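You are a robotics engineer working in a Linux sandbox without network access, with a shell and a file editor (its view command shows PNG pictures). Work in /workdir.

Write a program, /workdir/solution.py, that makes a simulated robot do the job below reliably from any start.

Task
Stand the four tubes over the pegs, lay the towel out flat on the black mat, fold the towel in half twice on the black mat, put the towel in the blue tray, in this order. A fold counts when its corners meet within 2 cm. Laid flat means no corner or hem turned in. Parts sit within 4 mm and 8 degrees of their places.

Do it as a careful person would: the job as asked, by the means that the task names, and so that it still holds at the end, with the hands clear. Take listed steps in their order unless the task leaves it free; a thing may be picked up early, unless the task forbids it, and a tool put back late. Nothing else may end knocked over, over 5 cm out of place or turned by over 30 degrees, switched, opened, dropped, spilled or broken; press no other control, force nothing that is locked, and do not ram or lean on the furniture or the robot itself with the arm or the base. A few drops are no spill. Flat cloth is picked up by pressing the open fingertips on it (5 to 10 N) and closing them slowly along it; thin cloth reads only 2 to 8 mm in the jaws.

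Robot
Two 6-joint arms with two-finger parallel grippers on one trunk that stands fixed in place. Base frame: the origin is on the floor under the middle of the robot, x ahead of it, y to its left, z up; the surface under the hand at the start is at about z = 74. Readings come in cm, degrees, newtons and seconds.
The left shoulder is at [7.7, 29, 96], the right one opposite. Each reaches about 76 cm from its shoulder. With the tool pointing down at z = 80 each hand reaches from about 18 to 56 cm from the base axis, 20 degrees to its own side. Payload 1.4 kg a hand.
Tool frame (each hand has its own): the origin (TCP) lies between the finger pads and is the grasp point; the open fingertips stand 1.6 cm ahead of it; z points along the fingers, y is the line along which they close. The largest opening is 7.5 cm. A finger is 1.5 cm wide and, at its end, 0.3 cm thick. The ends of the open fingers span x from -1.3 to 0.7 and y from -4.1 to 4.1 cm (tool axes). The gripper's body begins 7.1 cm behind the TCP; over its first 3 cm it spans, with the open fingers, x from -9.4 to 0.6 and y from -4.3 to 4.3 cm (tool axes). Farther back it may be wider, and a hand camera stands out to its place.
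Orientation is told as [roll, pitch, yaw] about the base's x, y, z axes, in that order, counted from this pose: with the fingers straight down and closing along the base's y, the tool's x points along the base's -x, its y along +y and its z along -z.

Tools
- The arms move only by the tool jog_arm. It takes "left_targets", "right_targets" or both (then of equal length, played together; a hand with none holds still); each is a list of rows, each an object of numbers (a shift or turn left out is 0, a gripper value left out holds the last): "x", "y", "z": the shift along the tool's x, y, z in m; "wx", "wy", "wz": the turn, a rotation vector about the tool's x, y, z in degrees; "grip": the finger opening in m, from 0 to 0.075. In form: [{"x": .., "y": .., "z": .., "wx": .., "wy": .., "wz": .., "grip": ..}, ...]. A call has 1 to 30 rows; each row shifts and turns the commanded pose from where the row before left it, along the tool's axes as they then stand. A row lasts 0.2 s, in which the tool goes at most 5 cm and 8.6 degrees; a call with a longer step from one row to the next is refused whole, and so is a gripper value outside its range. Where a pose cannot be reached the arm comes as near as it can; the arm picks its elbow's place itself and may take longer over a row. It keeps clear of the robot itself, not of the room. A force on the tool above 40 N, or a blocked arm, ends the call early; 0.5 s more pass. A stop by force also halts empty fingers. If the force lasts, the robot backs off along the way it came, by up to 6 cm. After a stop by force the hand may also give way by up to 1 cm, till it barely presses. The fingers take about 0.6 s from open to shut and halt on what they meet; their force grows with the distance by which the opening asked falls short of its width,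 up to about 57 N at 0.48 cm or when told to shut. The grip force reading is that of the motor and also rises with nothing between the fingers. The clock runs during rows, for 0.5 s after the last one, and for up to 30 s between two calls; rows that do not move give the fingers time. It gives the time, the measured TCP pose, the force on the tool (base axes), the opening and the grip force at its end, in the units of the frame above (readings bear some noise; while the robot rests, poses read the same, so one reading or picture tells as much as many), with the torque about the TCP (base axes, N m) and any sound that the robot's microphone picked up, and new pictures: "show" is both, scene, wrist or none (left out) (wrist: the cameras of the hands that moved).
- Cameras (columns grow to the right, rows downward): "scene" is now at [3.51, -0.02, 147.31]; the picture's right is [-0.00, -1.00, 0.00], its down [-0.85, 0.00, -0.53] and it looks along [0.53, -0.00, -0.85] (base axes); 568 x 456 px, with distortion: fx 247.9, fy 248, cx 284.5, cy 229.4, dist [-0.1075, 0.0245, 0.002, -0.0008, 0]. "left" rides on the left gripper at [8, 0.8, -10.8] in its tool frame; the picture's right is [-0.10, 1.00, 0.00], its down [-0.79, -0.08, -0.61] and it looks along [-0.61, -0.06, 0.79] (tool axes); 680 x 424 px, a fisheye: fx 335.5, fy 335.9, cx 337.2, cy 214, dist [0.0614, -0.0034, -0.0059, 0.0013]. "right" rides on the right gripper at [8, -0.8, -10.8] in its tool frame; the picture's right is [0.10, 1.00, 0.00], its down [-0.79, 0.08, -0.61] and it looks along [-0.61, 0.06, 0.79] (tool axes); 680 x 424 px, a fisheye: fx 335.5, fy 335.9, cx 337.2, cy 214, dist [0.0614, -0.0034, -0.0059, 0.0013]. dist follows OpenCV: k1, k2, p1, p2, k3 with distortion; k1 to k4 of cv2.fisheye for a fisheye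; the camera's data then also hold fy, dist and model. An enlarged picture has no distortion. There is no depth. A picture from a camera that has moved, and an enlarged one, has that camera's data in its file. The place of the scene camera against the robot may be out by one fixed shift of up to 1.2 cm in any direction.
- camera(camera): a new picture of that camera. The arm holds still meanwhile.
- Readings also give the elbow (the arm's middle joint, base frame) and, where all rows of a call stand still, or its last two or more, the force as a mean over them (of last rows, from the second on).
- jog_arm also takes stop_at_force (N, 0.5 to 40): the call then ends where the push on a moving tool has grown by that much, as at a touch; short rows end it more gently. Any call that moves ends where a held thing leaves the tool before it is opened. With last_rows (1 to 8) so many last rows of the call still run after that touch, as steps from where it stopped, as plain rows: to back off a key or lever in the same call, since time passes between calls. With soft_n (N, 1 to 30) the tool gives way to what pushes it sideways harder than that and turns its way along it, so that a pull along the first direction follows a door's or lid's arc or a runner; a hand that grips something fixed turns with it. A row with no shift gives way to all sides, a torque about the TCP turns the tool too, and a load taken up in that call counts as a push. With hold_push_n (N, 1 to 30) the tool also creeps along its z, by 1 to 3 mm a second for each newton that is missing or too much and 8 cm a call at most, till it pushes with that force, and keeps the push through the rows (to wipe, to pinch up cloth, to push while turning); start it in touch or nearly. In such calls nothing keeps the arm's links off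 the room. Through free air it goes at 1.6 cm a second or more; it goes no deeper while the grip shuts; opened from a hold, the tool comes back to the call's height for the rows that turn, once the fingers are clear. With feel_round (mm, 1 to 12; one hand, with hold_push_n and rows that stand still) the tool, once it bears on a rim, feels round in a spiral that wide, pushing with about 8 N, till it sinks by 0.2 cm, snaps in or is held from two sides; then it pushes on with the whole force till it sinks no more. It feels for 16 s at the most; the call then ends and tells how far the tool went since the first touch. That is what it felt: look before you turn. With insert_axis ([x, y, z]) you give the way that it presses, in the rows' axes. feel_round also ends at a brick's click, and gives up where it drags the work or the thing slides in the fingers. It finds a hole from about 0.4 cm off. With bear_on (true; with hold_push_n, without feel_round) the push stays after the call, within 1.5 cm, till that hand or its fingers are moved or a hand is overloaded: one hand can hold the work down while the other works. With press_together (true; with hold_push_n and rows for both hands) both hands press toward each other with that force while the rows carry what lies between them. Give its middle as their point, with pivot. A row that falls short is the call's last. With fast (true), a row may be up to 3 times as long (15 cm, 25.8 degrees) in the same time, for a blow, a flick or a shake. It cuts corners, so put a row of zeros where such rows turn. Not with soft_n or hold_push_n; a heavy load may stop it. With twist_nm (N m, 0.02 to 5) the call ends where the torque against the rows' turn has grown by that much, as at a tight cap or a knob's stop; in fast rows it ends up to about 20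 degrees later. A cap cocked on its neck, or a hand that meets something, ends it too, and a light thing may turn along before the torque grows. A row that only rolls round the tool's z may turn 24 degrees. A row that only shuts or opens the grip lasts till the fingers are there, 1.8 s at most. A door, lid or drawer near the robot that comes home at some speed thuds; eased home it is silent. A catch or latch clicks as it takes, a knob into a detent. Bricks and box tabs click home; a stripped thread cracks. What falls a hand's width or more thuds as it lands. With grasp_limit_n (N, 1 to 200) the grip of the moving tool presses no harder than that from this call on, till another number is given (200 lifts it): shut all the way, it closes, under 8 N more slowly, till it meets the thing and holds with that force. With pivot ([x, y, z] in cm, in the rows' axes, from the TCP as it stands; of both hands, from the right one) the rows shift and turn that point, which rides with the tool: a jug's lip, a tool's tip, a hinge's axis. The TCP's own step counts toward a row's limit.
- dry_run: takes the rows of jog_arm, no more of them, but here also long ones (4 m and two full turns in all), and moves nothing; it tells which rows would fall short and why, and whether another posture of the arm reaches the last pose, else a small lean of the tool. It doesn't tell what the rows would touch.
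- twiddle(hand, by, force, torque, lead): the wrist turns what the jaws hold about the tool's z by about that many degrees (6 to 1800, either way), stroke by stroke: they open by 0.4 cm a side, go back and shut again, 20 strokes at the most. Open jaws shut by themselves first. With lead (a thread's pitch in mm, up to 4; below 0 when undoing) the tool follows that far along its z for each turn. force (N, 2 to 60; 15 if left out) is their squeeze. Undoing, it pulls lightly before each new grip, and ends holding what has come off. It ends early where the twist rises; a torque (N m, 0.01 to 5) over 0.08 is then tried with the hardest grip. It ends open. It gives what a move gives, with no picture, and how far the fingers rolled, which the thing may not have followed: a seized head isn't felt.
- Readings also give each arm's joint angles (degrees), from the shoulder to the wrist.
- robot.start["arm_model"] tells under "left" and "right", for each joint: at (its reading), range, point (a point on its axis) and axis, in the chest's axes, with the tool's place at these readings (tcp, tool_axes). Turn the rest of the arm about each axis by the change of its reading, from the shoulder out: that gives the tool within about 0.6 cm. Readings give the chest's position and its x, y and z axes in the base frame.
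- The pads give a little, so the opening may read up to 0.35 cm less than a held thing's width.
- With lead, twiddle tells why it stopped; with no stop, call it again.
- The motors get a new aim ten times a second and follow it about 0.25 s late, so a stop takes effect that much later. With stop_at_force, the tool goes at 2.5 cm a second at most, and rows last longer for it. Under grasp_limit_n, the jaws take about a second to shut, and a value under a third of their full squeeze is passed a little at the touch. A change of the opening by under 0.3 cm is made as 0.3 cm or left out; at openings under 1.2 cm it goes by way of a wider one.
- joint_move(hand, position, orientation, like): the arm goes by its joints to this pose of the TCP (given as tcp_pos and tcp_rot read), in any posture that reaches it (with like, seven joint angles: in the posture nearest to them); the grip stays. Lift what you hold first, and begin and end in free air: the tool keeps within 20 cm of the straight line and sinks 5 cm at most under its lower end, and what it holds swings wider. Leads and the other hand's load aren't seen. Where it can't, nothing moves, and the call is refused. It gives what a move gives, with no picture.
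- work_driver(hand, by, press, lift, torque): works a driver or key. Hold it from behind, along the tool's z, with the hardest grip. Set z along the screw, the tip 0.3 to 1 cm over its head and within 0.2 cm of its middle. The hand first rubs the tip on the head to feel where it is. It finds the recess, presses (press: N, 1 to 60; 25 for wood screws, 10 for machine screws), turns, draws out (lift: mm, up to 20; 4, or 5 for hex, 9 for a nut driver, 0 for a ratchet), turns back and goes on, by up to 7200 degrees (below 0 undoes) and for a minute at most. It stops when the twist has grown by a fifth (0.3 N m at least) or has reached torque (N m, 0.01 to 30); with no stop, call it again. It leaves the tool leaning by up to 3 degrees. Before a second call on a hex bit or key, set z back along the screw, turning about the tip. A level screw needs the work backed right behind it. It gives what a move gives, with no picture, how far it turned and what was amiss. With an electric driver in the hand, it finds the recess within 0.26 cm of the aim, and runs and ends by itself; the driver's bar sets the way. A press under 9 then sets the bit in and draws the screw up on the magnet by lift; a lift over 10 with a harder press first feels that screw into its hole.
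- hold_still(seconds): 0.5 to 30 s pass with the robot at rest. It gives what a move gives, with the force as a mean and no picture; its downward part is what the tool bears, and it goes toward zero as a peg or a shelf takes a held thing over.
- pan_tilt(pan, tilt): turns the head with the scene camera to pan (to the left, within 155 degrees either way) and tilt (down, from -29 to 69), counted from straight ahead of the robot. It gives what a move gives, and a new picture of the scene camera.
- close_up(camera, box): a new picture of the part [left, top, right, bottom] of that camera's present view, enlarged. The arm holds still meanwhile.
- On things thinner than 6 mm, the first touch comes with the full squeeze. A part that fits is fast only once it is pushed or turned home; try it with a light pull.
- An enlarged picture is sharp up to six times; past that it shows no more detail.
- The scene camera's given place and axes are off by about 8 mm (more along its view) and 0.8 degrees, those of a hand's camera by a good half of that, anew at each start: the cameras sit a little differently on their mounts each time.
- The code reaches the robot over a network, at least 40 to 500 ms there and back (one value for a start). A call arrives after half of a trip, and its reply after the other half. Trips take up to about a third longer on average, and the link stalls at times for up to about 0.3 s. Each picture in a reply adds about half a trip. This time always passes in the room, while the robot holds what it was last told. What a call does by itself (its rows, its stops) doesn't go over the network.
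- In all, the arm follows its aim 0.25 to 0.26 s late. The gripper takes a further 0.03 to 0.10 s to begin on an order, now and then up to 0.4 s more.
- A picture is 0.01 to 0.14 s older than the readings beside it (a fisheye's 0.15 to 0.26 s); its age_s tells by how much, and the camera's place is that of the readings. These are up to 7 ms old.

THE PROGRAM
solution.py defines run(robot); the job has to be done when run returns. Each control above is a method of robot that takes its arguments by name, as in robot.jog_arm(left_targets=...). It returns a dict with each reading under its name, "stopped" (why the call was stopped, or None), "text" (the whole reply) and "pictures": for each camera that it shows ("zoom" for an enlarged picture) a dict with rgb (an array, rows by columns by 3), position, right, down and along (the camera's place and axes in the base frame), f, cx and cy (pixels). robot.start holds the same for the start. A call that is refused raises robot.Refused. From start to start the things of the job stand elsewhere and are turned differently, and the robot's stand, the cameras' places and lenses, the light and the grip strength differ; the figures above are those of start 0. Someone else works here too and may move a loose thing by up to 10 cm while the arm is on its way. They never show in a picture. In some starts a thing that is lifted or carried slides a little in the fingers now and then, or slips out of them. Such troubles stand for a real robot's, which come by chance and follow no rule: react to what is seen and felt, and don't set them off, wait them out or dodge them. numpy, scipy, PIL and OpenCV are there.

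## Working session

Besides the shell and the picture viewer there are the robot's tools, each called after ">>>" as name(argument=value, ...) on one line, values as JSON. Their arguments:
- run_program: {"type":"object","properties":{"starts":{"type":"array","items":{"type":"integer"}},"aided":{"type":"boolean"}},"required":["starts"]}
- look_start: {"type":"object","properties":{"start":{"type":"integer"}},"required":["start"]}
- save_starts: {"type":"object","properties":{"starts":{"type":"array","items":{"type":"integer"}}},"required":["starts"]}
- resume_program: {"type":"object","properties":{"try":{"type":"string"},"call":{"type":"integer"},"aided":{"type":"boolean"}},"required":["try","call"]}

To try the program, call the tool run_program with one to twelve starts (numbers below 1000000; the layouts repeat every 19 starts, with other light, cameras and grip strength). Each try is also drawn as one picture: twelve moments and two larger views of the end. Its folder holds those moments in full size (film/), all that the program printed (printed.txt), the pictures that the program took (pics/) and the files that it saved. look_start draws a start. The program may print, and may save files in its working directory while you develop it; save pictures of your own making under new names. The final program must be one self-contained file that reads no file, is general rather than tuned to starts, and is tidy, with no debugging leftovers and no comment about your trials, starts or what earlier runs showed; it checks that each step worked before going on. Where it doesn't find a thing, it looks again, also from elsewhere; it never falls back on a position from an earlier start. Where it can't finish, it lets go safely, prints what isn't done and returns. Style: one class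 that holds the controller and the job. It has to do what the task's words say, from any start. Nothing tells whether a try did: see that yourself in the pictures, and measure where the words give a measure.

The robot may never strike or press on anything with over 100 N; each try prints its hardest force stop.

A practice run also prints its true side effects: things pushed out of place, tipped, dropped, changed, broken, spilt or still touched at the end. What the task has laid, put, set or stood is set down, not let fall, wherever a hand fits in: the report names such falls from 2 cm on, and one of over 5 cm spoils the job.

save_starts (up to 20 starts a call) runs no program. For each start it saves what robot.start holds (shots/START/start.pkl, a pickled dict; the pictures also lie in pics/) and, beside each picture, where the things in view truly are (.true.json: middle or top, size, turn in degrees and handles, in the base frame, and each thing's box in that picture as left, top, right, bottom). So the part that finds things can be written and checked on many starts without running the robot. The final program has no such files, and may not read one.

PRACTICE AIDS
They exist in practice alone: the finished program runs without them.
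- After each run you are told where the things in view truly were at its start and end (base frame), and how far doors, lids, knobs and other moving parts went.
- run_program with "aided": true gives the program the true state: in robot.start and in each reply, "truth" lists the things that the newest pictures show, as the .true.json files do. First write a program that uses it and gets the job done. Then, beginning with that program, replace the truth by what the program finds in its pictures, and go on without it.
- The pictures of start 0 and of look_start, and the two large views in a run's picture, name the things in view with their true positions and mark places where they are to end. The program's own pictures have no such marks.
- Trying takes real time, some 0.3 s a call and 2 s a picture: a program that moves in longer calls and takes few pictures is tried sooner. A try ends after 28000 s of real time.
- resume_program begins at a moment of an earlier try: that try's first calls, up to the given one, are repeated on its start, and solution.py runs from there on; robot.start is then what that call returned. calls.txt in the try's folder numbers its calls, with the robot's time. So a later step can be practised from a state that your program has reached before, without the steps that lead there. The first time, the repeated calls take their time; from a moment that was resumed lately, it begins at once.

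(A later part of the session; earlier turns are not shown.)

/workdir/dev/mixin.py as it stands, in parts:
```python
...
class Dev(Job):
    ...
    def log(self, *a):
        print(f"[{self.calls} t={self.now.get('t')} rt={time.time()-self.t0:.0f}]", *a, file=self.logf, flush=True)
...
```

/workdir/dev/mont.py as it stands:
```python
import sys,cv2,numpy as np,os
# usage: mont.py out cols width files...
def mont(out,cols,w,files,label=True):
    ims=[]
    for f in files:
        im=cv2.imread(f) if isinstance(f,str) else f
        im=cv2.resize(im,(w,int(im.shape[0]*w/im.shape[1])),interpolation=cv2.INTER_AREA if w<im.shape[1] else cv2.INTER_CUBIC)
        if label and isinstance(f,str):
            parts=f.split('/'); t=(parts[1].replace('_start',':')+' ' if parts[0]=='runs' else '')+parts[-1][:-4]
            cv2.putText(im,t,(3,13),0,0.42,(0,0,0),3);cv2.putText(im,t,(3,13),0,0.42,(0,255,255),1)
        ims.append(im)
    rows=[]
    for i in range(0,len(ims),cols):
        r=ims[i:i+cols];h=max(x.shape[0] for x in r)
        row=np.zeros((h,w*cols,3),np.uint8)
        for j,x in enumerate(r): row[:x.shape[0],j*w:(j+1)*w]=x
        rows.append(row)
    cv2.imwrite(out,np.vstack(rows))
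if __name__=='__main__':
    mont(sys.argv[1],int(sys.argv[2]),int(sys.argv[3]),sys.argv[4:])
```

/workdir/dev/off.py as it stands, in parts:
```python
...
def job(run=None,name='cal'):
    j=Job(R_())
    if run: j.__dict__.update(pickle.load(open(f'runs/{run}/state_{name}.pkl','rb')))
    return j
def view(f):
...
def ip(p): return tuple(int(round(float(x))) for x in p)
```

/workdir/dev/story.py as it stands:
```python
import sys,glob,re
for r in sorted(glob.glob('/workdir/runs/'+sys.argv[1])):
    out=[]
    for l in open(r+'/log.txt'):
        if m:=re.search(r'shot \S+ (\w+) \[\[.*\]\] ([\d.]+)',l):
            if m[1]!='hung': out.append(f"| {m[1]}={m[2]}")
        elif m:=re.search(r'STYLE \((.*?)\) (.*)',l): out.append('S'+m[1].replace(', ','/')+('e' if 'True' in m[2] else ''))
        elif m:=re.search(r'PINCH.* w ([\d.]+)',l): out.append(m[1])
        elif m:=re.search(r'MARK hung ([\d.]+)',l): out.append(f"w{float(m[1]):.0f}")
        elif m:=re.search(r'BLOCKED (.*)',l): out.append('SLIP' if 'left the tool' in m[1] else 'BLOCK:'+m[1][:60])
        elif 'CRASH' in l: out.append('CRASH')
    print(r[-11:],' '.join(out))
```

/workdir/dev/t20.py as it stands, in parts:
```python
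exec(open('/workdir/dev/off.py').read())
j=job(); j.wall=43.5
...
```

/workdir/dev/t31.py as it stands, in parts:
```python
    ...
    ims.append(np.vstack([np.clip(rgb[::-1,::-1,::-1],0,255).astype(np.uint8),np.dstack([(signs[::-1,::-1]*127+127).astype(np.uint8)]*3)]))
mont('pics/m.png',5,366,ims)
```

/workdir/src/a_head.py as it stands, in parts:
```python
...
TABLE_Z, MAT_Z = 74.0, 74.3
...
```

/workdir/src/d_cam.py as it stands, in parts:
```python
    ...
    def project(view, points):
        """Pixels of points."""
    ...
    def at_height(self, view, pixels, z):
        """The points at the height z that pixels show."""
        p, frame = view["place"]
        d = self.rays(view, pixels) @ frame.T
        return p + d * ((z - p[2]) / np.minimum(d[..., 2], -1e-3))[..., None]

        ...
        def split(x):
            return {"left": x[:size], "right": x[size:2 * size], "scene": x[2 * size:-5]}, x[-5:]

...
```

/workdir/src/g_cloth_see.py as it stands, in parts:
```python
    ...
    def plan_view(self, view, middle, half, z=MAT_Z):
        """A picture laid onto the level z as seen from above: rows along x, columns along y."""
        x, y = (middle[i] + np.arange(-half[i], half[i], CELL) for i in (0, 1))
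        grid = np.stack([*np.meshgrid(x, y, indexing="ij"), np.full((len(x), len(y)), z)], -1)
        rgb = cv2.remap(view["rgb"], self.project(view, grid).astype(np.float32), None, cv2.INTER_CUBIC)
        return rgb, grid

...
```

```bash
cd /workdir && cat > dev/recs.py <<'E'
import sys,glob,json,re,numpy as np
def recs(pat):
    out=[]
    for r in sorted(glob.glob('/workdir/runs/'+pat)):
        d={}
        for l in open(r+'/log.txt'):
            if ' REC ' in l:
                x=json.loads(l.split(' REC ')[1]); x={k:(np.array(v,float) if isinstance(v,list) else v) for k,v in x.items()}; x['run']=r; x['call']=int(l[1:].split()[0]); d.setdefault(x['round'],{})[x['tag']]=x
        out+=[(r.split('start')[1]+'.'+str(k),v) for k,v in d.items()]
    return out
f=lambda v:'('+','.join(f'{x:4.1f}' for x in v)+')' if v is not None else 'None'
def pair(L): return np.linalg.norm(L[:,None]-L,axis=2).max()
if __name__=='__main__':
  RS=recs(sys.argv[1]); what=sys.argv[2] if len(sys.argv)>2 else '12t'
  if '1' in what:
    print('fold1: short | base moved L,R | true err L, R | measured L,R (vs base est)')
    for n,d in RS:
        if 'fold1' not in d: continue
        a,b=d['flat'],d['fold1']; L=b['L']; F=a['F']
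        print(f"{n:5}",b['P']['short'],'near',f(F[0][:2]),'mv',f((L[3]-a['L'][3])),f((L[0]-a['L'][0])),'| err',f(L[2]-L[3]),f(L[1]-L[0]),'| meas',*[f((b[k]-F[i])[:2]) if b[k] is not None else None for i,k in enumerate(('TL','TR'))],round(b['area']))
  if '2' in what:
    print('fold2: extra | L1 moved | L2-L1, L3-L1, L4-L1 | pair | meas')
    for n,d in RS:
        if 'fold2' not in d: continue
        a,b=d['fold1'],d['fold2']; L=b['L']
        print(f"{n:5}",b['P']['extra'],'mv',f((L[0]-a['L'][0])[:2]),'|',*[f(L[i]-L[0]) for i in (1,2,3)],f'| {pair(L):.1f} | meas',f((b['T']-d['flat']['F'][1])[:2]) if b['T'] is not None else None,round(b['area']))
  if 't' in what:
    print('tray: deep | change of L2-L1, L3-L1, L4-L1 | pair | L1 in tray | fit err')
    for n,d in RS:
        if 'tray' not in d or d['tray']['L'] is None: continue
        a,b=d['fold2'],d['tray']; L=b['L']; A=a['L']; t=b['true']
        print(f"{n:5}",b['P']['deep'],'|',*[f(L[i]-L[0]-A[i]+A[0]) for i in (1,2,3)],f'| {pair(A):.1f}->{pair(L):.1f} |',*([f((L[0]-t[:3])),f((b['p']-t[:3])[:2]),round(b['yaw']-t[3])] if t is not None else []),round(b['area']))
E
python3 dev/recs.py '109*'; grep -c MISS runs/109*/log.txt | grep -v :0; python3 dev/story.py '109*' | sed 's/ 0\.[0-9]* 0\.[0-9]* w/ w/g; s/see=//g; s/BLOCK:the fingers got no hold of the towel/NOHOLD/g; s/BLOCK:stopped in row [0-9]* (\(.\)[a-z]* hand): the force[^|]*/FORCE\1 /g' | cut -c1-520
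```

```text
fold1: short | base moved L,R | true err L, R | measured L,R (vs base est)
57.0  2.9 near (32.9,17.2) mv (-0.9, 0.1,-0.3) (-0.9,-0.7,-0.4) | err ( 0.9,-1.0, 0.7) ( 0.6,-0.8, 0.7) | meas (-0.2,-0.8) (-0.2,-0.4) 437
57.1  2.3 near (31.8,17.2) mv (-1.4,-0.1,-0.2) (-0.6,-0.1,-0.5) | err (-1.2, 0.2, 1.2) ( 0.2, 1.2, 1.4) | meas (-1.0,-0.1) (-0.6, 0.2) 449
58.0  2.3 near (30.4,12.3) mv (-0.3, 0.0,-0.2) (-0.1, 0.0, 0.0) | err ( 0.4,-0.6, 0.3) ( 0.2,-0.7, 0.0) | meas ( 0.2,-0.5) (-0.2,-0.2) 440
59.0  2.9 near (32.8,16.8) mv (-0.6, 0.0,-0.4) ( 0.7,-0.2, 0.0) | err ( 1.2,-1.3, 0.5) ( 0.5,-0.2, 1.2) | meas ( 0.2,-0.5) ( 0.8,-0.9) 436
60.0  2.3 near (30.3,16.1) mv (-0.7, 0.0,-0.5) ( 0.1, 0.1,-0.6) | err ( 0.8,-1.1,-0.2) (-2.4,-1.4, 1.4) | meas ( 0.1,-0.2) (-1.5, 0.0) 441
61.0  2.9 near (31.8,16.3) mv (-0.6, 0.2,-0.2) ( 0.4, 0.0,-0.1) | err ( 1.8,-0.5, 0.7) ( 0.8,-0.6,-0.5) | meas ( 0.6,-0.2) ( 1.3, 0.4) 455
62.0  2.3 near (28.2,16.5) mv ( 0.9, 0.2, 0.1) ( 0.3, 0.1,-0.5) | err (-1.5,-1.2, 0.2) (-0.5,-0.8, 0.1) | meas (-0.2,-0.1) (-0.2, 0.1) 444
62.1  2.9 near (27.9,16.6) mv ( 0.5, 0.8, 0.0) (-0.1, 0.0,-0.2) | err (-0.9,-0.2, 1.9) ( 2.4, 0.4, 0.8) | meas (-0.9,-0.5) ( 1.6,-0.4) 446
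63.1  2.3 near (33.1,16.9) mv ( 0.3, 0.2,-0.8) ( 0.4,-0.7,-0.7) | err (-0.7,-0.5,-0.1) (-0.4,-0.3, 1.3) | meas ( 0.0,-0.4) (-0.4,-0.5) 433
63.2  2.9 near (33.0,16.6) mv (-1.3,-0.2,-0.8) ( 0.8,-0.9,-1.0) | err ( 1.3,-1.2, 0.6) ( 0.0,-0.2, 1.2) | meas ( 0.2,-0.7) ( 0.3,-0.5) 435
64.0  2.3 near (31.3,17.5) mv ( 0.0, 0.1, 0.0) ( 0.0, 0.0,-0.1) | err (-0.2, 0.6, 1.1) ( 2.1, 1.6, 0.8) | meas (-0.4, 0.6) ( 1.0, 0.3) 434
65.0  2.9 near (28.4,16.4) mv ( 0.6, 0.7,-0.2) (-0.2, 0.0,-0.7) | err (-1.3, 0.4, 0.3) ( 0.4, 1.2, 1.0) | meas (-0.3, 0.7) ( 0.3, 0.5) 447
66.0  2.3 near (32.0,18.4) mv ( 0.1, 0.0, 0.0) (-0.5, 0.1,-0.4) | err (-0.1, 0.2, 0.6) ( 1.4, 1.2, 0.4) | meas (-0.1, 0.1) ( 0.6, 0.4) 443
67.0  2.9 near (31.5,18.1) mv ( 0.1,-0.4, 0.0) ( 0.4,-0.4, 0.0) | err (-0.6, 0.5, 1.1) ( 0.5, 1.8, 1.3) | meas ( 0.8, 0.1) ( 0.9, 0.2) 425
67.1  2.3 near (32.9,18.8) mv ( 0.2, 0.1, 0.0) ( 0.1, 0.0, 0.0) | err (-0.6,-0.1, 1.0) ( 1.3, 1.1, 1.3) | meas (-0.8, 0.2) ( 0.6, 0.3) 446
68.0  2.3 near (29.4,17.2) mv ( 1.2, 0.4,-0.1) ( 0.0, 0.2, 0.0) | err (-1.6, 0.2, 0.1) ( 0.1, 1.1, 0.5) | meas (-0.3, 0.5) ( 0.0, 0.9) 456
68.1  2.9 near (29.1,16.4) mv ( 0.7, 0.2, 0.1) (-0.4, 0.1,-0.7) | err (-0.8,-0.9, 0.6) ( 0.5, 1.1, 1.0) | meas (-0.2,-0.5) ( 0.4, 0.3) 440
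fold2: extra | L1 moved | L2-L1, L3-L1, L4-L1 | pair | meas
57.0  0.3 mv (-0.1,-0.3) | (-0.2,-0.6, 0.7) ( 1.2,-1.4, 0.0) ( 0.3, 0.0, 0.9) | 1.9 | meas ( 1.4, 0.0) 220
57.1  0.8 mv (-0.1,-0.1) | (-1.1, 0.8, 0.7) (-2.2, 1.3, 2.3) (-0.5, 1.6, 0.9) | 3.4 | meas ( 1.7, 1.6) 225
58.0  0.8 mv ( 0.0,-0.1) | (-1.9, 0.2, 0.0) ( 0.4,-2.1, 0.0) (-0.6,-1.1, 0.6) | 3.3 | meas (-0.3,-1.0) 232
59.0  0.8 mv (-0.1,-0.1) | ( 0.3,-0.4, 0.7) ( 3.9, 0.8, 1.3) ( 1.0, 1.6, 0.6) | 4.2 | meas ( 2.1, 0.8) 228
60.0  0.3 mv (-0.7, 0.7) | (-3.1,-0.4, 0.0) ( 2.1,-2.8, 1.9) (-0.6,-1.2, 1.2) | 6.0 | meas (-3.7, 2.2) 219
61.0  0.3 mv (-0.3,-0.6) | ( 0.2, 0.3, 0.0) ( 3.7,-1.6, 0.1) ( 1.1,-0.5, 0.6) | 4.0 | meas ( 0.8, 4.8) 225
62.0  0.8 mv (-6.9,25.2) | (-0.9,-1.0,-0.1) (-3.5,21.2,20.9) (-3.0,21.0,20.2) | 30.7 | meas (-7.7,26.7) 140
62.1  0.8 mv ( 0.0,-0.1) | ( 1.6, 0.6, 0.6) (-1.1,-2.1, 0.0) ( 1.0, 3.0, 1.8) | 5.8 | meas (-0.3, 0.5) 245
63.1  0.3 mv (-0.2,-0.1) | (-1.4,-0.2, 0.9) ( 0.1,-0.3, 1.0) ( 0.4, 1.5, 2.3) | 2.8 | meas ( 1.4,-0.5) 212
63.2  0.3 mv (-0.2,-0.1) | (-0.6, 0.0, 1.0) ( 1.6,-0.2, 1.9) (-0.6, 1.1, 0.8) | 2.8 | meas ( 2.3, 4.4) 206
64.0  0.3 mv (-0.2,-0.1) | ( 1.8, 2.2, 0.4) (-0.5,-3.5, 0.2) ( 0.6,-0.3, 2.6) | 6.1 | meas (-0.5,-1.7) 231
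65.0  0.3 mv ( 0.0, 0.0) | (-0.3, 2.0, 1.0) ( 0.8,-2.2, 0.4) (-0.3,16.7,-0.3) | 18.9 | meas ( 0.6,-2.5) 239
66.0  0.8 mv (-0.1,-0.1) | ( 1.3, 1.5, 0.4) ( 1.4,27.4,-0.6) ( 0.6,23.2,-0.6) | 27.4 | meas (-0.3, 1.5) 337
67.0  0.8 mv ( 0.0, 0.0) | ( 0.2, 1.0, 0.2) (-0.1, 0.7, 1.5) ( 1.8, 1.8, 1.6) | 3.0 | meas ( 0.4, 0.3) 207
67.1  0.3 mv (-0.1, 0.0) | ( 0.6, 0.8, 0.4) (-0.6,-1.5, 0.2) (-0.1, 1.0, 1.6) | 2.9 | meas ( 0.6, 5.7) 234
68.0  0.3 mv ( 0.1, 0.0) | (-0.7, 1.3, 0.3) ( 0.6,-3.4, 0.0) ( 2.9, 0.2, 1.3) | 4.9 | meas (-0.1,-3.4) 255
68.1  0.3 mv (-0.1, 0.0) | ( 0.1, 0.8, 0.6) ( 0.5,-1.1, 0.1) (-0.9,17.9, 0.0) | 19.1 | meas ( 3.8,-0.2) 249
tray: deep | change of L2-L1, L3-L1, L4-L1 | pair | L1 in tray | fit err
57.0  2.0 | (-0.2,-0.0,-0.1) (-0.4, 0.4, 0.0) (-0.5, 0.8, 0.1) | 1.9->2.3 | (-4.8,-7.9,-0.1) ( 1.2, 0.0) 0 218
57.1  1.6 | ( 0.1, 0.2,-0.3) ( 0.8,-0.2, 0.0) ( 0.6, 1.2,-0.1) | 3.4->2.9 | (-4.4,-9.4,-0.6) ( 1.2, 0.1) 0 229
58.0  2.6 | ( 0.0, 0.4, 0.0) (-0.4, 1.8, 0.5) (-0.9, 2.6, 0.1) | 3.3->2.4 | (-3.5,-7.7,-0.6) ( 1.0, 0.0) 0 218
59.0  1.6 | (-0.3, 0.3,-0.2) (-0.3, 0.2,-0.9) (-0.3,-0.2, 0.0) | 4.2->3.8 | (-7.0,-8.6,-0.6) ( 1.2, 0.0) -1 224
60.0  2.0 | ( 0.7, 1.3, 0.0) ( 0.9, 0.0, 0.0) ( 0.9, 0.5, 0.2) | 6.0->6.8 | (-5.5,-6.4,-0.6) ( 1.1,-0.2) 0 198
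61.0  2.6 | (-0.1,-0.1, 0.0) (-0.7, 0.2, 1.4) (-0.1, 0.6, 0.0) | 4.0->3.6 | (-4.8,-9.8, 0.0) ( 1.2, 0.1) -1 189
62.0  1.6 | ( 1.0,-1.2,-0.4) (-20.5,-30.8,-21.3) (-21.2,-30.4,-20.8) | 30.7->26.0 | (20.0,-6.2,-0.5) (16.1,-3.9) 2 151
63.1  1.6 | ( 0.1, 0.1, 0.1) (-0.2, 0.3, 0.0) (-0.2, 0.2,-0.1) | 2.8->2.8 | (-4.1,-8.3,-0.6) ( 1.7, 0.0) 1 213
63.2  2.6 | (-0.2, 0.5, 0.0) ( 0.4, 0.9,-0.7) ( 0.6, 1.1,-0.6) | 2.8->2.8 | (-5.2,-7.7,-0.2) ( 1.5,-0.1) 1 203
64.0  2.6 | ( 0.3, 0.4, 0.0) (-0.9, 1.6, 0.2) (-0.5, 1.3,-0.2) | 6.1->5.7 | (-6.0,-7.5,-0.6) ( 1.1, 0.1) 1 230
65.0  1.6 | ( 0.4,-0.2, 0.0) ( 1.8,-0.8, 1.3) ( 1.2,-0.2, 0.0) | 18.9->19.7 | (-5.9,-10.7,-0.3) ( 1.2, 0.1) 0 242
66.0  2.0 | (-4.4, 4.5,-0.4) (-5.1, 9.6, 0.0) (-5.1,-2.6, 0.0) | 27.4->37.2 | ( 0.8,-29.0, 0.0) ( 1.3, 0.1) 0 247
67.0  2.6 | (-0.1, 0.8, 0.6) (-0.1, 1.4, 0.2) ( 0.4, 1.9,-0.7) | 3.0->4.4 | (-5.2,-9.5,-0.6) ( 1.2, 0.1) -2 188
67.1  2.0 | ( 0.0, 0.4, 0.3) ( 0.2, 0.7, 0.6) ( 0.0, 1.1, 0.0) | 2.9->3.0 | (-4.0,-8.8,-0.6) ( 1.2,-0.2) 0 213
68.0  1.6 | ( 0.1,-0.1, 0.0) ( 1.2, 1.3, 3.5) ( 0.3, 0.5, 0.1) | 4.9->5.2 | (-4.9,-9.7,-0.6) ( 1.1, 0.2) 1 227
68.1  2.6 | ( 0.3, 0.3,-0.6) ( 0.6,-0.0, 0.4) (-0.1,-0.7,-2.2) | 19.1->18.6 | (-5.5,-11.5, 2.0) ( 1.1, 0.2) 1 268
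runs/109_start63/log.txt:1
109_start57 | 0.31 | 0.33 w33 | 0.61 w31 | 1.0 w31 | 1.0 w32 | 1.0 w31 | 1.0 0.22 0.17 | fold1=0.51 0.25 | fold2=0.26 0.25 | 0.26 | 0.39 w35 | 0.54 w29 | 0.43 w30 FORCEr | 0.82 w30 | 0.99 w31 | 1.0 w31 | 0.99 w31 | 1.0 0.21 0.21 | fold1=0.53 0.27 | fold2=0.28 0.2
109_start58 | 0.31 | 0.25 0.21 0.0 | 0.26 w21 | 0.51 0.27 0.09 SLIP | 0.56 0.72 0.0 | 0.59 w23 | 0.63 w24 | 0.99 w28 | 0.99 w31 | 0.99 w27 | 0.39 w32 | 0.64 w22 | 0.76 w32 | 0.99 w32 | 0.99 0.24 0.18 | fold1=0.51 0.33 | fold2=0.27 0.3
109_start59 | 0.3 | 0.35 w33 | 0.53 w32 | 0.43 0.21 0.0 | 0.43 0.21 0.25 SLIP | 0.19 w19 | 0.56 0.21 0.0 | 0.57 w40 | 0.55 w31 | 0.99 w31 | 0.97 w31 | 0.95 w31 | 0.98 w32 | 0.97 w31 | 0.97 w32 | 0.98 w31 | 0.99 0.21 0.21 | fold1=0.52 0.27 | fold2=0.27 0.32
109_start60 | 0.31 | 0.37 w29 | 0.26 w31 | 0.27 w29 | 0.29 w28 | 0.3 w27 | 0.34 w31 | 0.68 0.0 0.19 | 0.68 w31 | 0.98 w31 | 0.97 w31 | 0.97 w32 | 0.88 w33 | 0.94 w32 | 0.98 w32 SLIP | 0.67 w30 | 0.99 0.23 0.19 | fold1=0.51 0.27 | fold2=0.25 0.3
109_start61 | 0.31 | 0.26 w23 | 0.39 w25 | 0.38 SLIP | 0.39 w20 | 0.46 w26 | 0.99 w31 | 0.98 w31 | 0.98 w31 | 0.98 w31 | 0.99 w31 | 1.0 w31 | 0.95 w29 | 0.97 w31 | 0.99 SLIP | 0.98 w30 | 0.94 w31 | 1.0 0.23 0.17 | fold1=0.53 0.22 | fold2=0.26 0.21
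109_start62 | 0.31 NOHOLD | 0.32 | 0.22 w16 | 0.34 w25 | 0.41 w25 | 0.59 w33 | 0.51 w28 | 0.83 w25 | 1.0 w32 | 0.99 0.19 0.19 | fold1=0.51 0.41 | fold2=0.32 0.57 | 0.38 | 0.25 w27 | 0.48 w34 | 0.49 w33 | 0.68 w33 | 0.65 w30 | 0.98 w31 | 0.99 w31 | 0.99 w32 | 1.0 0.22 0.19 | fold1=0.52 0.35 | fold2=0.29 0.27 BLOCK:a pose was out of reach
109_start63 | 0.31 | 0.27 w21 | 0.49 w22 | 0.77 w22 | 0.77 w33 | 0.7 w24 | 0.75 w31 | 0.99 0.0 0.24 | 0.98 w31 | 1.0 w31 | 1.0 0.16 0.26 | fold1=0.51 0.38 | fold2=0.26 0.32 | 0.26 NOHOLD | 0.26 NOHOLD | 0.26 NOHOLD | 0.26 NOHOLD | 0.26 NOHOLD | 0.26 | 0.33 w32 | 0.33 SLIP | 0.33 w37 | 0.44 w28 | 0.61 w30 | 0.95 w31 | 0.95 w31 | 0.98 w31 | 0.99 0.16 0.26 | fold1=0.51 0.26 | fold2=0.25 0.33
109_start64 | 0.3 NOHOLD | 0.31 SLIP | 0.2 | 0.39 w33 | 0.36 w40 | 0.44 w31 | 0.42 w37 | 0.52 w31 | 0.99 w31 | 0.47 0.23 0.0 | 0.49 w43 | 0.55 w29 | 0.98 0.18 0.18 | fold1=0.5 0.36 | fold2=0.28 0.29
109_start65 | 0.3 | 0.35 w31 | 0.83 w31 | 0.97 w31 | 0.97 w32 | 1.0 w31 | 0.98 w32 | 0.99 w31 | 0.99 w31 | 1.0 w32 | 1.0 w31 | 1.0 w31 | 1.0 w32 | 1.0 w31 | 1.0 0.2 0.18 | fold1=0.52 0.25 | fold2=0.29 0.2
109_start66 | 0.3 | 0.39 w30 | 0.7 w17 | 0.82 w31 | 1.0 w31 | 1.0 w31 | 1.0 0.18 0.21 | fold1=0.51 0.39 | fold2=0.4 0.24 | 0.47 FORCEr | 0.45 w19 | 0.36 w24 | 0.36 w28 | 0.54 w28 | 0.6 w28 | 0.63 w31 | 0.66 w27 | 0.35 w23 | 0.68 w29 | 0.95 w30 | 0.97 w31 | 0.97 w31 | 0.98 w32 | 0.99 0.24 0.24 SLIP | 0.77 0.21 0.27 SLIP | 0.29 0.27 0.27 FORCEr | 0.28 0.33 0.27 FORCEr | 0.25 NOHOLD | 0.25 NOHOLD | 0.26 NOHOLD | 0.26 | 0.28 0.3 0.18 FORCEr | 0.33 0.24 0.18 FORCEr 
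109_start67 | 0.3 NOHOLD | 0.32 | 0.26 w22 | 0.35 w16 | 0.67 w31 | 0.99 0.17 0.19 | fold1=0.5 0.36 | fold2=0.26 0.24 | 0.26 NOHOLD | 0.27 | 0.43 w31 | 0.53 w34 | 0.58 w31 | 0.99 w32 | 1.0 0.24 0.17 | fold1=0.52 0.29 | fold2=0.28 0.24
109_start68 | 0.3 NOHOLD | 0.32 | 0.32 w23 | 0.7 w19 | 0.29 w33 BLOCK:stopped in row 5 (left hand): the arm was blocked (arm near  | 0.85 w28 BLOCK:stopped in row 3 (left hand): the arm was blocked (arm near  | 0.97 w30 | 0.96 w32 | 1.0 0.22 0.18 | fold1=0.54 0.2 | fold2=0.29 0.23 | 0.28 NOHOLD | 0.28 NOHOLD | 0.28 NOHOLD | 0.27 NOHOLD | 0.27 NOHOLD | 0.28 NOHOLD | 0.28 NOHOLD | 0.27 NOHOLD | 0.27 | 0.34 w22 | 0.52 w24 | 0.99 w33 | 1.0 w31 | 0.98 w32 | 0.99 0.17 0.19 | fold1=0.51 0.92 | fold2=0.3 0.18
```

```bash
cd /workdir && cat > dev/packs.py <<'E'
exec(open('/workdir/dev/off.py').read())
from recs import recs
# packs.py pattern tag cols width [names]
tag=sys.argv[2]; ims=[]
for n,d in recs(sys.argv[1]):
    if tag not in d or (len(sys.argv)>5 and n not in sys.argv[5].split(',')): continue
    x=d[tag]; v=view(x['run']+'/'+x['pic']); j=job(); j.mat=v['mat']; F=d['flat']['F']; 
    mid,half=((F[0]+F[1])/2+[6,0,0],(10,20)) if tag.startswith('fold1') else (F[1]+[6,7.5,0],(10,12.5))
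    if tag.startswith('tray'): mid,half=x['p'],(11,13)
    CELL=0.05; rgb,grid=j.plan_view(v,mid,half,MAT_Z+0.6); im=np.clip(rgb[::-1,::-1,::-1]*(215/np.percentile(rgb,97)),0,255).astype(np.uint8).copy(); H,W=im.shape[:2]
    P=lambda p: ip((W-1-(p[1]-grid[0,0,1])/CELL,H-1-(p[0]-grid[0,0,0])/CELL))
    for i,p in enumerate([] if x['L'] is None else x['L']):
        q=j.at_height(v,j.project(v,p),MAT_Z+0.6); cv2.circle(im,P(q),4,(255,0,0),1); cv2.putText(im,str(i+1),tuple(np.add(P(q),(4,-4)).tolist()),0,0.7,(255,60,0),2)
    cv2.putText(im,n,(3,22),0,0.8,(0,255,255),2); ims.append(im)
mont('pics/m.png',int(sys.argv[3]),int(sys.argv[4]),ims)
E
python3 dev/packs.py '109*' fold1 3 640; cp pics/m.png pics/m2.png; python3 dev/packs.py '109*' fold2 5 390
```

```text
(no output)
```

View /workdir/pics/m2.png

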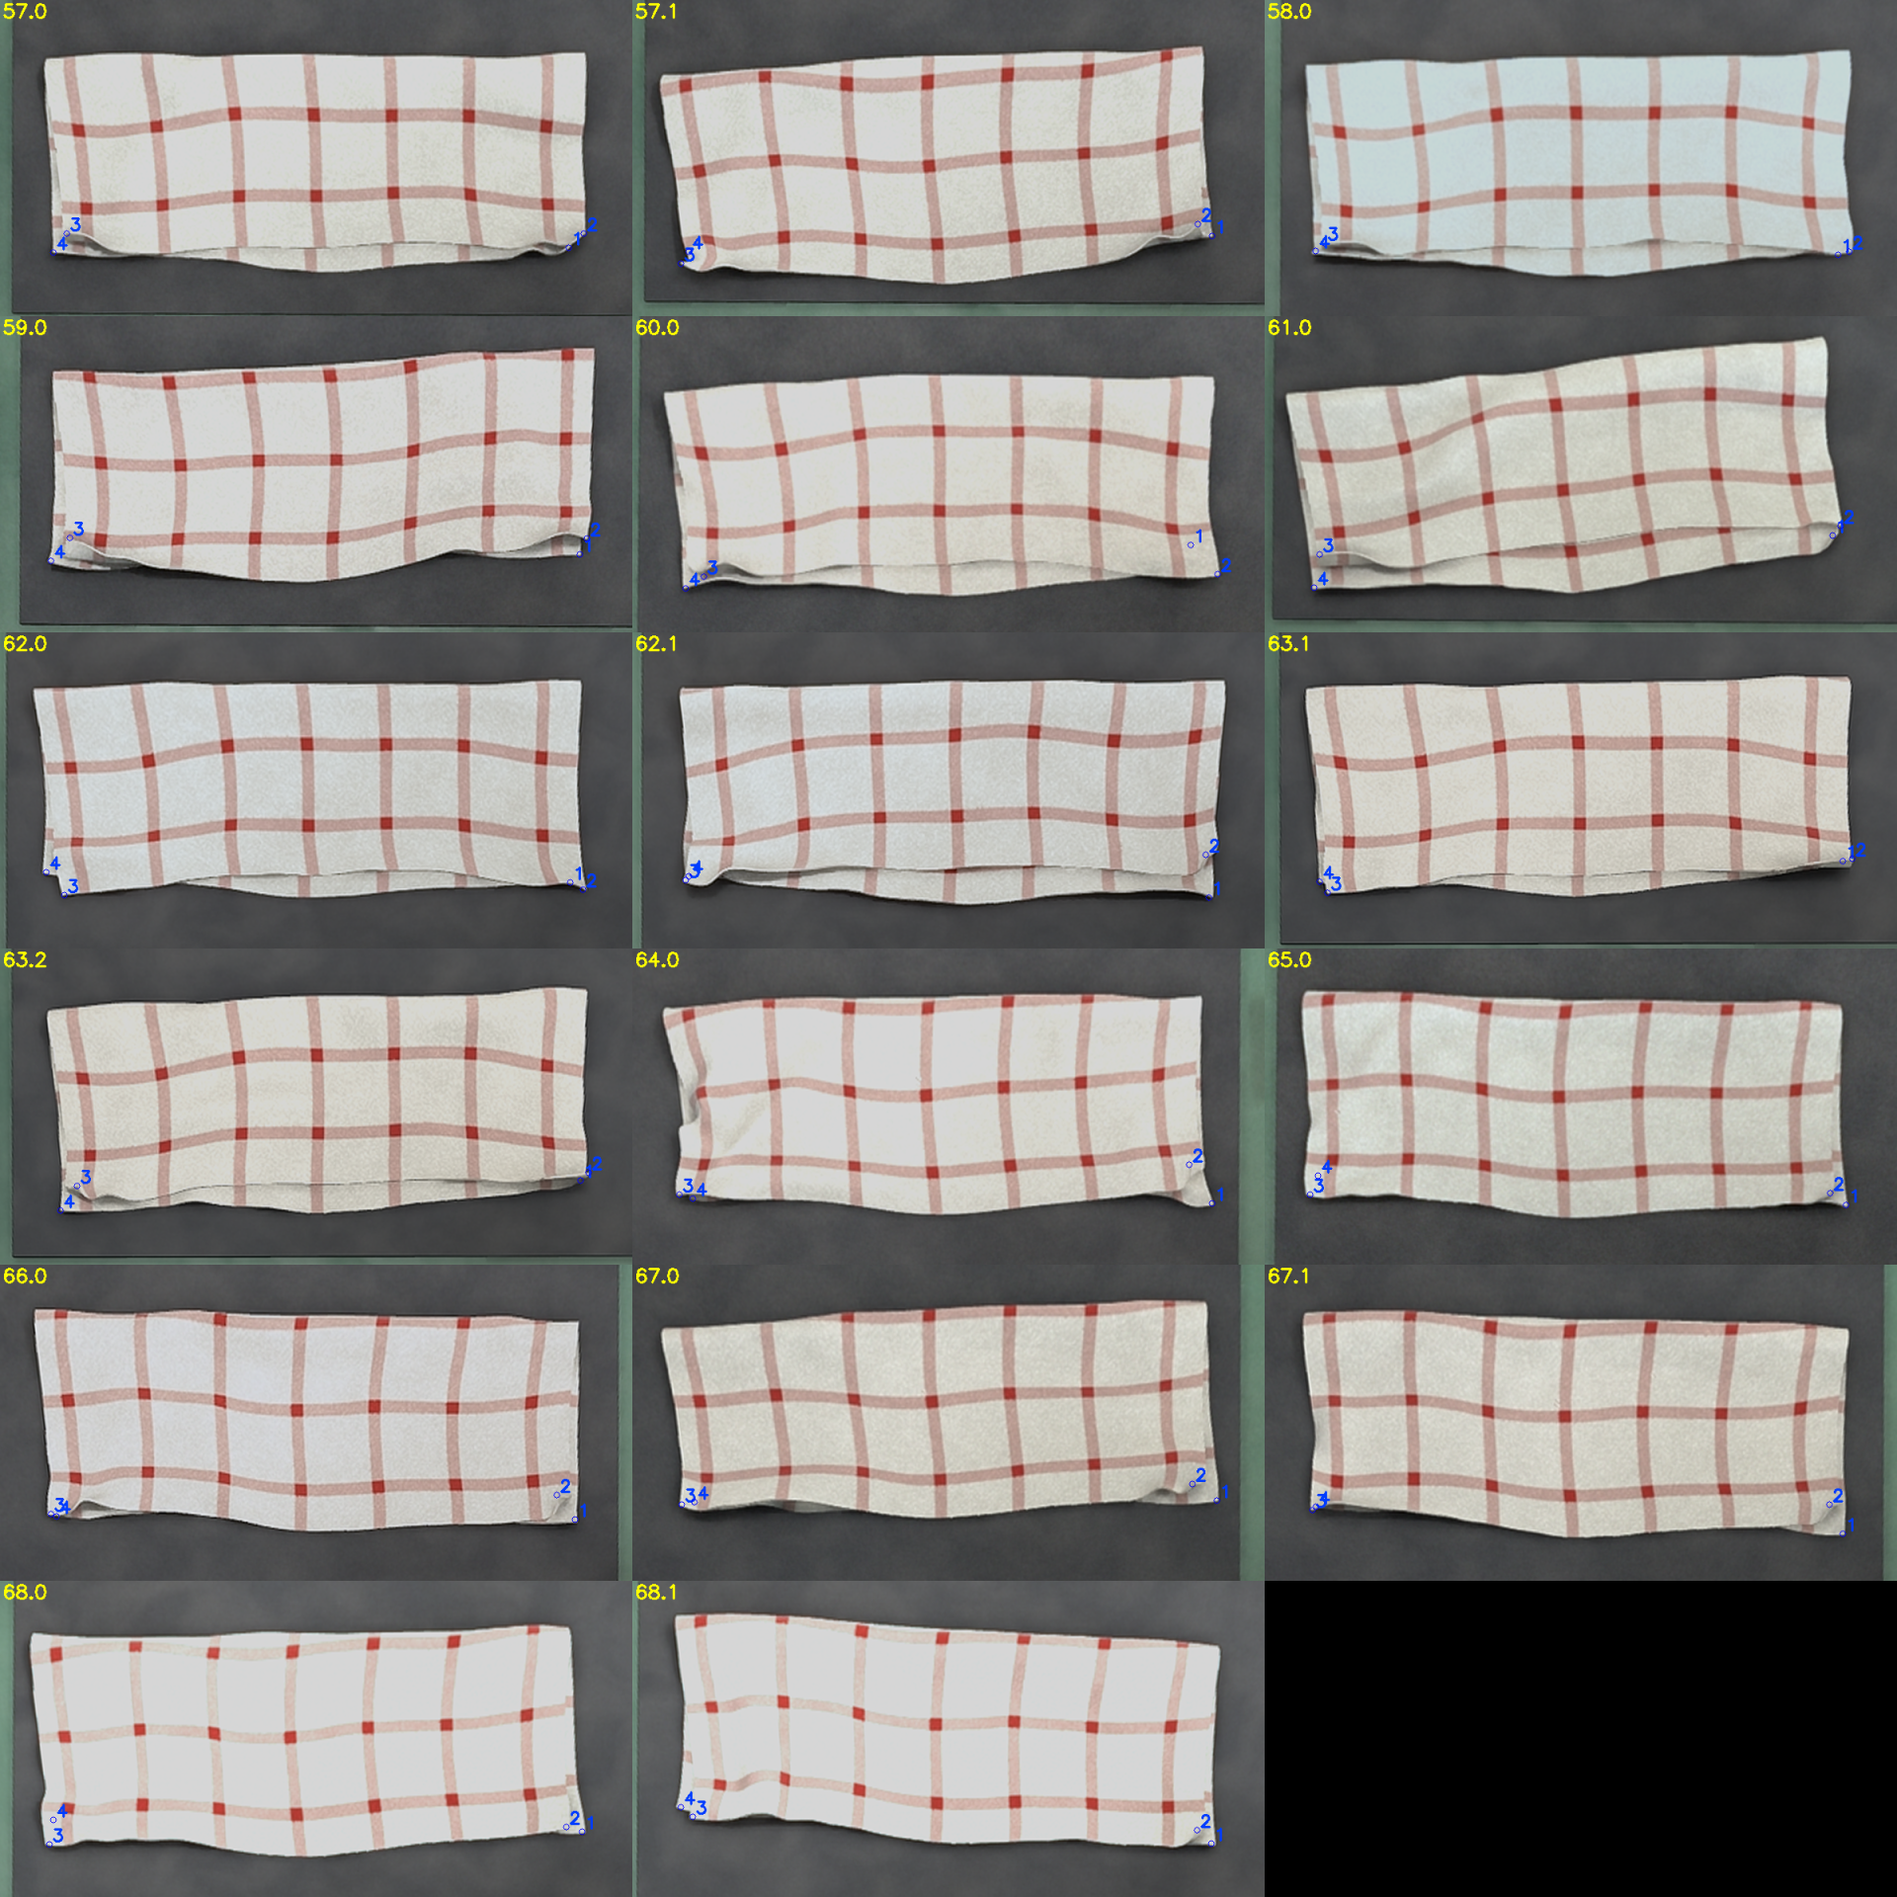

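View /workdir/pics/m.png

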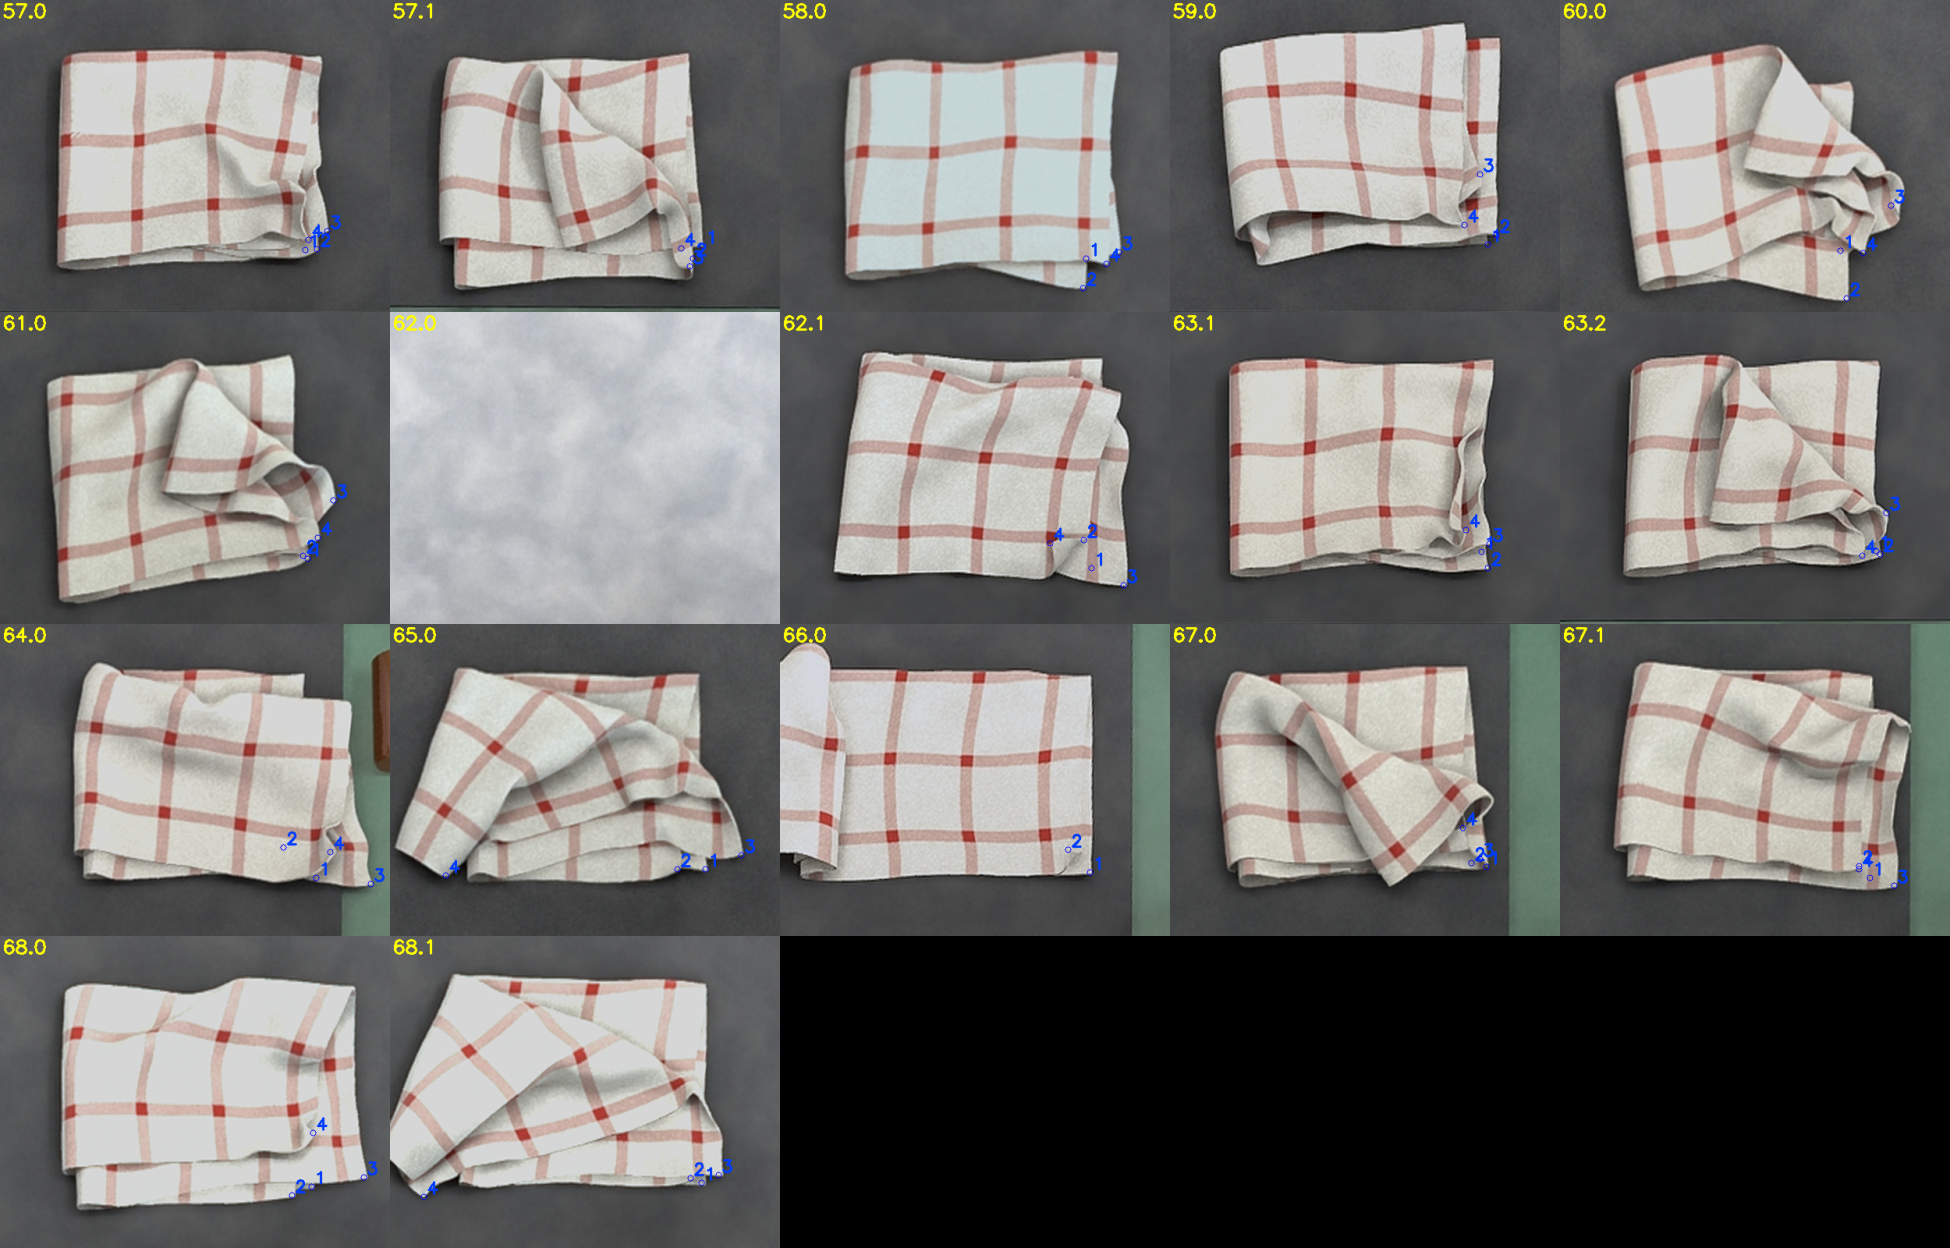

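```bash
cd /workdir && for r in $(grep -l "^    .*iron(j" runs/09*/solution.py runs/10*/solution.py | xargs -n1 dirname); do if sed -n '/^def main/,$p' $r/solution.py | grep -q iron; then echo "== $r"; grep "TR\|DRAG" $r/log.txt | cut -d']' -f2- | cut -c1-150 | sed 's/, /,/g'; fi; done | tail -30; grep -h "SHUT" runs/10[67]*/log.txt | cut -c1-200; grep "PINCH" runs/109_start62/log.txt | sed -n 19,22p | cut -c1-220; grep -n "ODD" runs/109_start62/log.txt runs/109_start66/log.txt | cut -c1-200 | head
```

```text
== runs/098_start45
 TR start [[28.5,18.6,74.9],[29.4,-15.1,74.9],[28.2,19.0,75.9],[28.8,-13.9,76.1]] [1.5,1.52]
 TR lift [[-3.0,30.7,-1.3],[-1.9,-0.1,-0.3],[-4.0,30.7,-0.3],[-1.1,0.9,3.1]] [0.0,0.28]
 TR end [[-0.1,0.0,0.2],[0.3,-3.5,1.1],[-1.4,0.0,0.8],[0.8,-2.0,4.0]] [0.0,0.28]
 TR turned [[-0.2,0.0,0.1],[-0.3,-2.1,1.1],[-1.3,0.0,0.9],[0.4,0.7,0.8]] [0.0,1.48]
 TR again [[-0.2,0.0,0.1],[-0.5,-1.1,1.4],[-1.3,0.0,0.9],[0.4,0.7,0.7]] [0.0,1.48]
== runs/099_start45
 TR start [[28.5,18.6,74.9],[29.4,-15.1,74.9],[28.2,19.0,75.9],[28.8,-13.9,76.1]] [1.5,1.52]
 TR lift [[-3.3,30.6,-1.2],[-1.8,-0.2,1.4],[-4.1,30.7,-0.2],[-0.9,1.0,2.7]] [0.0,0.24]
 TR end [[-0.2,0.0,0.2],[0.4,-2.9,2.7],[-1.2,0.1,0.9],[0.1,-2.0,4.5]] [0.0,0.24]
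 TR open [[-0.2,0.0,0.1],[0.4,-1.0,1.8],[-1.3,0.1,0.1],[-1.4,1.0,0.1]] [0.0,1.54]
 DRAG 2.4 [-0.24  0.05 -0.58] [-0.31  2.43 -0.25] 3.0 [-0.01  1.    0.09]
 TR ironed [[-0.2,0.0,0.1],[0.8,0.3,1.0],[-1.3,0.1,0.1],[-1.5,0.6,0.1]] [6.96,1.54]
== runs/100_start45
 TR start [[28.5,18.6,74.9],[29.4,-15.1,74.9],[28.2,19.0,75.9],[28.8,-13.9,76.1]] [1.5,1.52]
 TR lift [[-1.6,31.7,-1.2],[-1.3,-0.1,1.3],[-2.1,32.2,-0.4],[-0.8,1.1,1.7]] [0.0,0.32]
 TR end [[-0.2,0.0,0.1],[-0.4,-2.0,2.6],[-1.0,0.5,0.3],[-0.3,-0.7,3.0]] [0.0,0.32]
 TR turned [[-0.2,0.0,0.1],[1.1,1.3,0.6],[-1.0,0.4,0.2],[-0.6,1.7,0.1]] [0.0,1.52]
 TR again [[-0.2,0.0,0.1],[1.1,1.5,0.7],[-1.0,0.4,0.3],[-0.5,1.7,0.1]] [0.0,1.52]
[266 t=458.2 rt=22] SHUT 1.6 [-0.01  0.31 -0.28] [-0.45 -0.09 -0.21] 0.86 44.4
[266 t=458.4 rt=20] SHUT 1.8 [ 0.09  0.2  -0.28] [-0.82 -0.58 -0.16] 0.84 45.9
[340 t=681.0 rt=1228] PINCH True room 8.9 at [44.95 15.82 74.3 ] left tip [43.67 15.04 75.53] err [-0.39  0.03 -0.45] z [-0.03 -0.02 -1.  ] x [-0.69  0.72  0.01] F [ 9.9 -3.  -2.1] w 0.19 g 8.6
[340 t=681.0 rt=1228] PINCH True room 2.1 at [33.07  3.51 74.3 ] right tip [33.44  3.83 75.82] err [-0.28 -0.23 -0.26] z [ 0.02  0.01 -1.  ] x [-0.63  0.78 -0.  ] F [-1.  -0.6 -3.7] w 0.27 g 8.4
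[368 t=731.5 rt=1337] PINCH True room 8.9 at [38.96 17.87 74.3 ] left tip [37.69 18.09 76.26] err [-0.26  0.2  -0.05] z [-0.03  0.   -1.  ] x [-0.11  0.99  0.01] F [ 7.  -3.3 -3. ] w 0.27 g 26.3
[368 t=731.5 rt=1337] PINCH True room 3.8 at [ 27.78 -11.29  74.3 ] right tip [ 28.38 -11.25  76.28] err [-0.08  0.06 -0.01] z [ 0.02 -0.01 -1.  ] x [-0.24 -0.97  0.  ] F [-1.4  0.3 -5.2] w 0.27 g 54.5
runs/109_start62/log.txt:31:[197 t=366.5 rt=580] ODD jog_arm {'stopped': 'stopped in row 6 (right hand): the held thing left the tool; the commanded pose is now the measured one', 'stopped in row 6 (r
runs/109_start62/log.txt:73:[364 t=723.0 rt=1312] ODD jog_arm {'stopped': 'stopped in row 3 (right hand): the held thing left the tool; the commanded pose is now the measured one', 'stopped in row 3 (
runs/109_start62/log.txt:79:[389 t=772.0 rt=1420] ODD jog_arm {'stopped': 'stopped in row 7 (left hand): the held thing left the tool; the commanded pose is now the measured one', 'stopped in row 7 (l
runs/109_start62/log.txt:124:[566 t=1171.0 rt=2067] ODD jog_arm {'left hand out of reach, approached as far as the arm can': "row 14 (row 14: the arm would meet the robot's body; short by 0.7 cm and 3
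runs/109_start62/log.txt:125:[567 t=1172.6 rt=2073] ODD joint_move {'stopped': 'stopped (left hand): the force on the tool passed its limit at 40 N (the readings are from after the stop); the commande
runs/109_start62/log.txt:127:[573 t=1180.1 rt=2097] ODD jog_arm {'left hand out of reach, approached as far as the arm can': "row 1 (row 1: the arm would meet the robot's body; short by 2.6 cm and 3.0
runs/109_start66/log.txt:28:[169 t=318.8 rt=476] ODD jog_arm {'stopped': 'stopped in row 7 (right hand): the held thing left the tool; the commanded pose is now the measured one', 'stopped in row 7 (r
runs/109_start66/log.txt:42:[217 t=411.0 rt=614] ODD jog_arm {'stopped': 'stopped in row 6 (left hand): the held thing left the tool; the commanded pose is now the measured one', 'stopped in row 6 (le
runs/109_start66/log.txt:53:[257 t=480.8 rt=744] ODD jog_arm {'stopped': 'stopped in row 3 (right hand): the force on the tool passed its limit at 40 N (the readings are from after the stop); the comm
runs/109_start66/log.txt:57:[274 t=510.9 rt=781] ODD jog_arm {'stopped': 'stopped in row 5 (right hand): the held thing left the tool; the commanded pose is now the measured one', 'stopped in row 5 (r
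```

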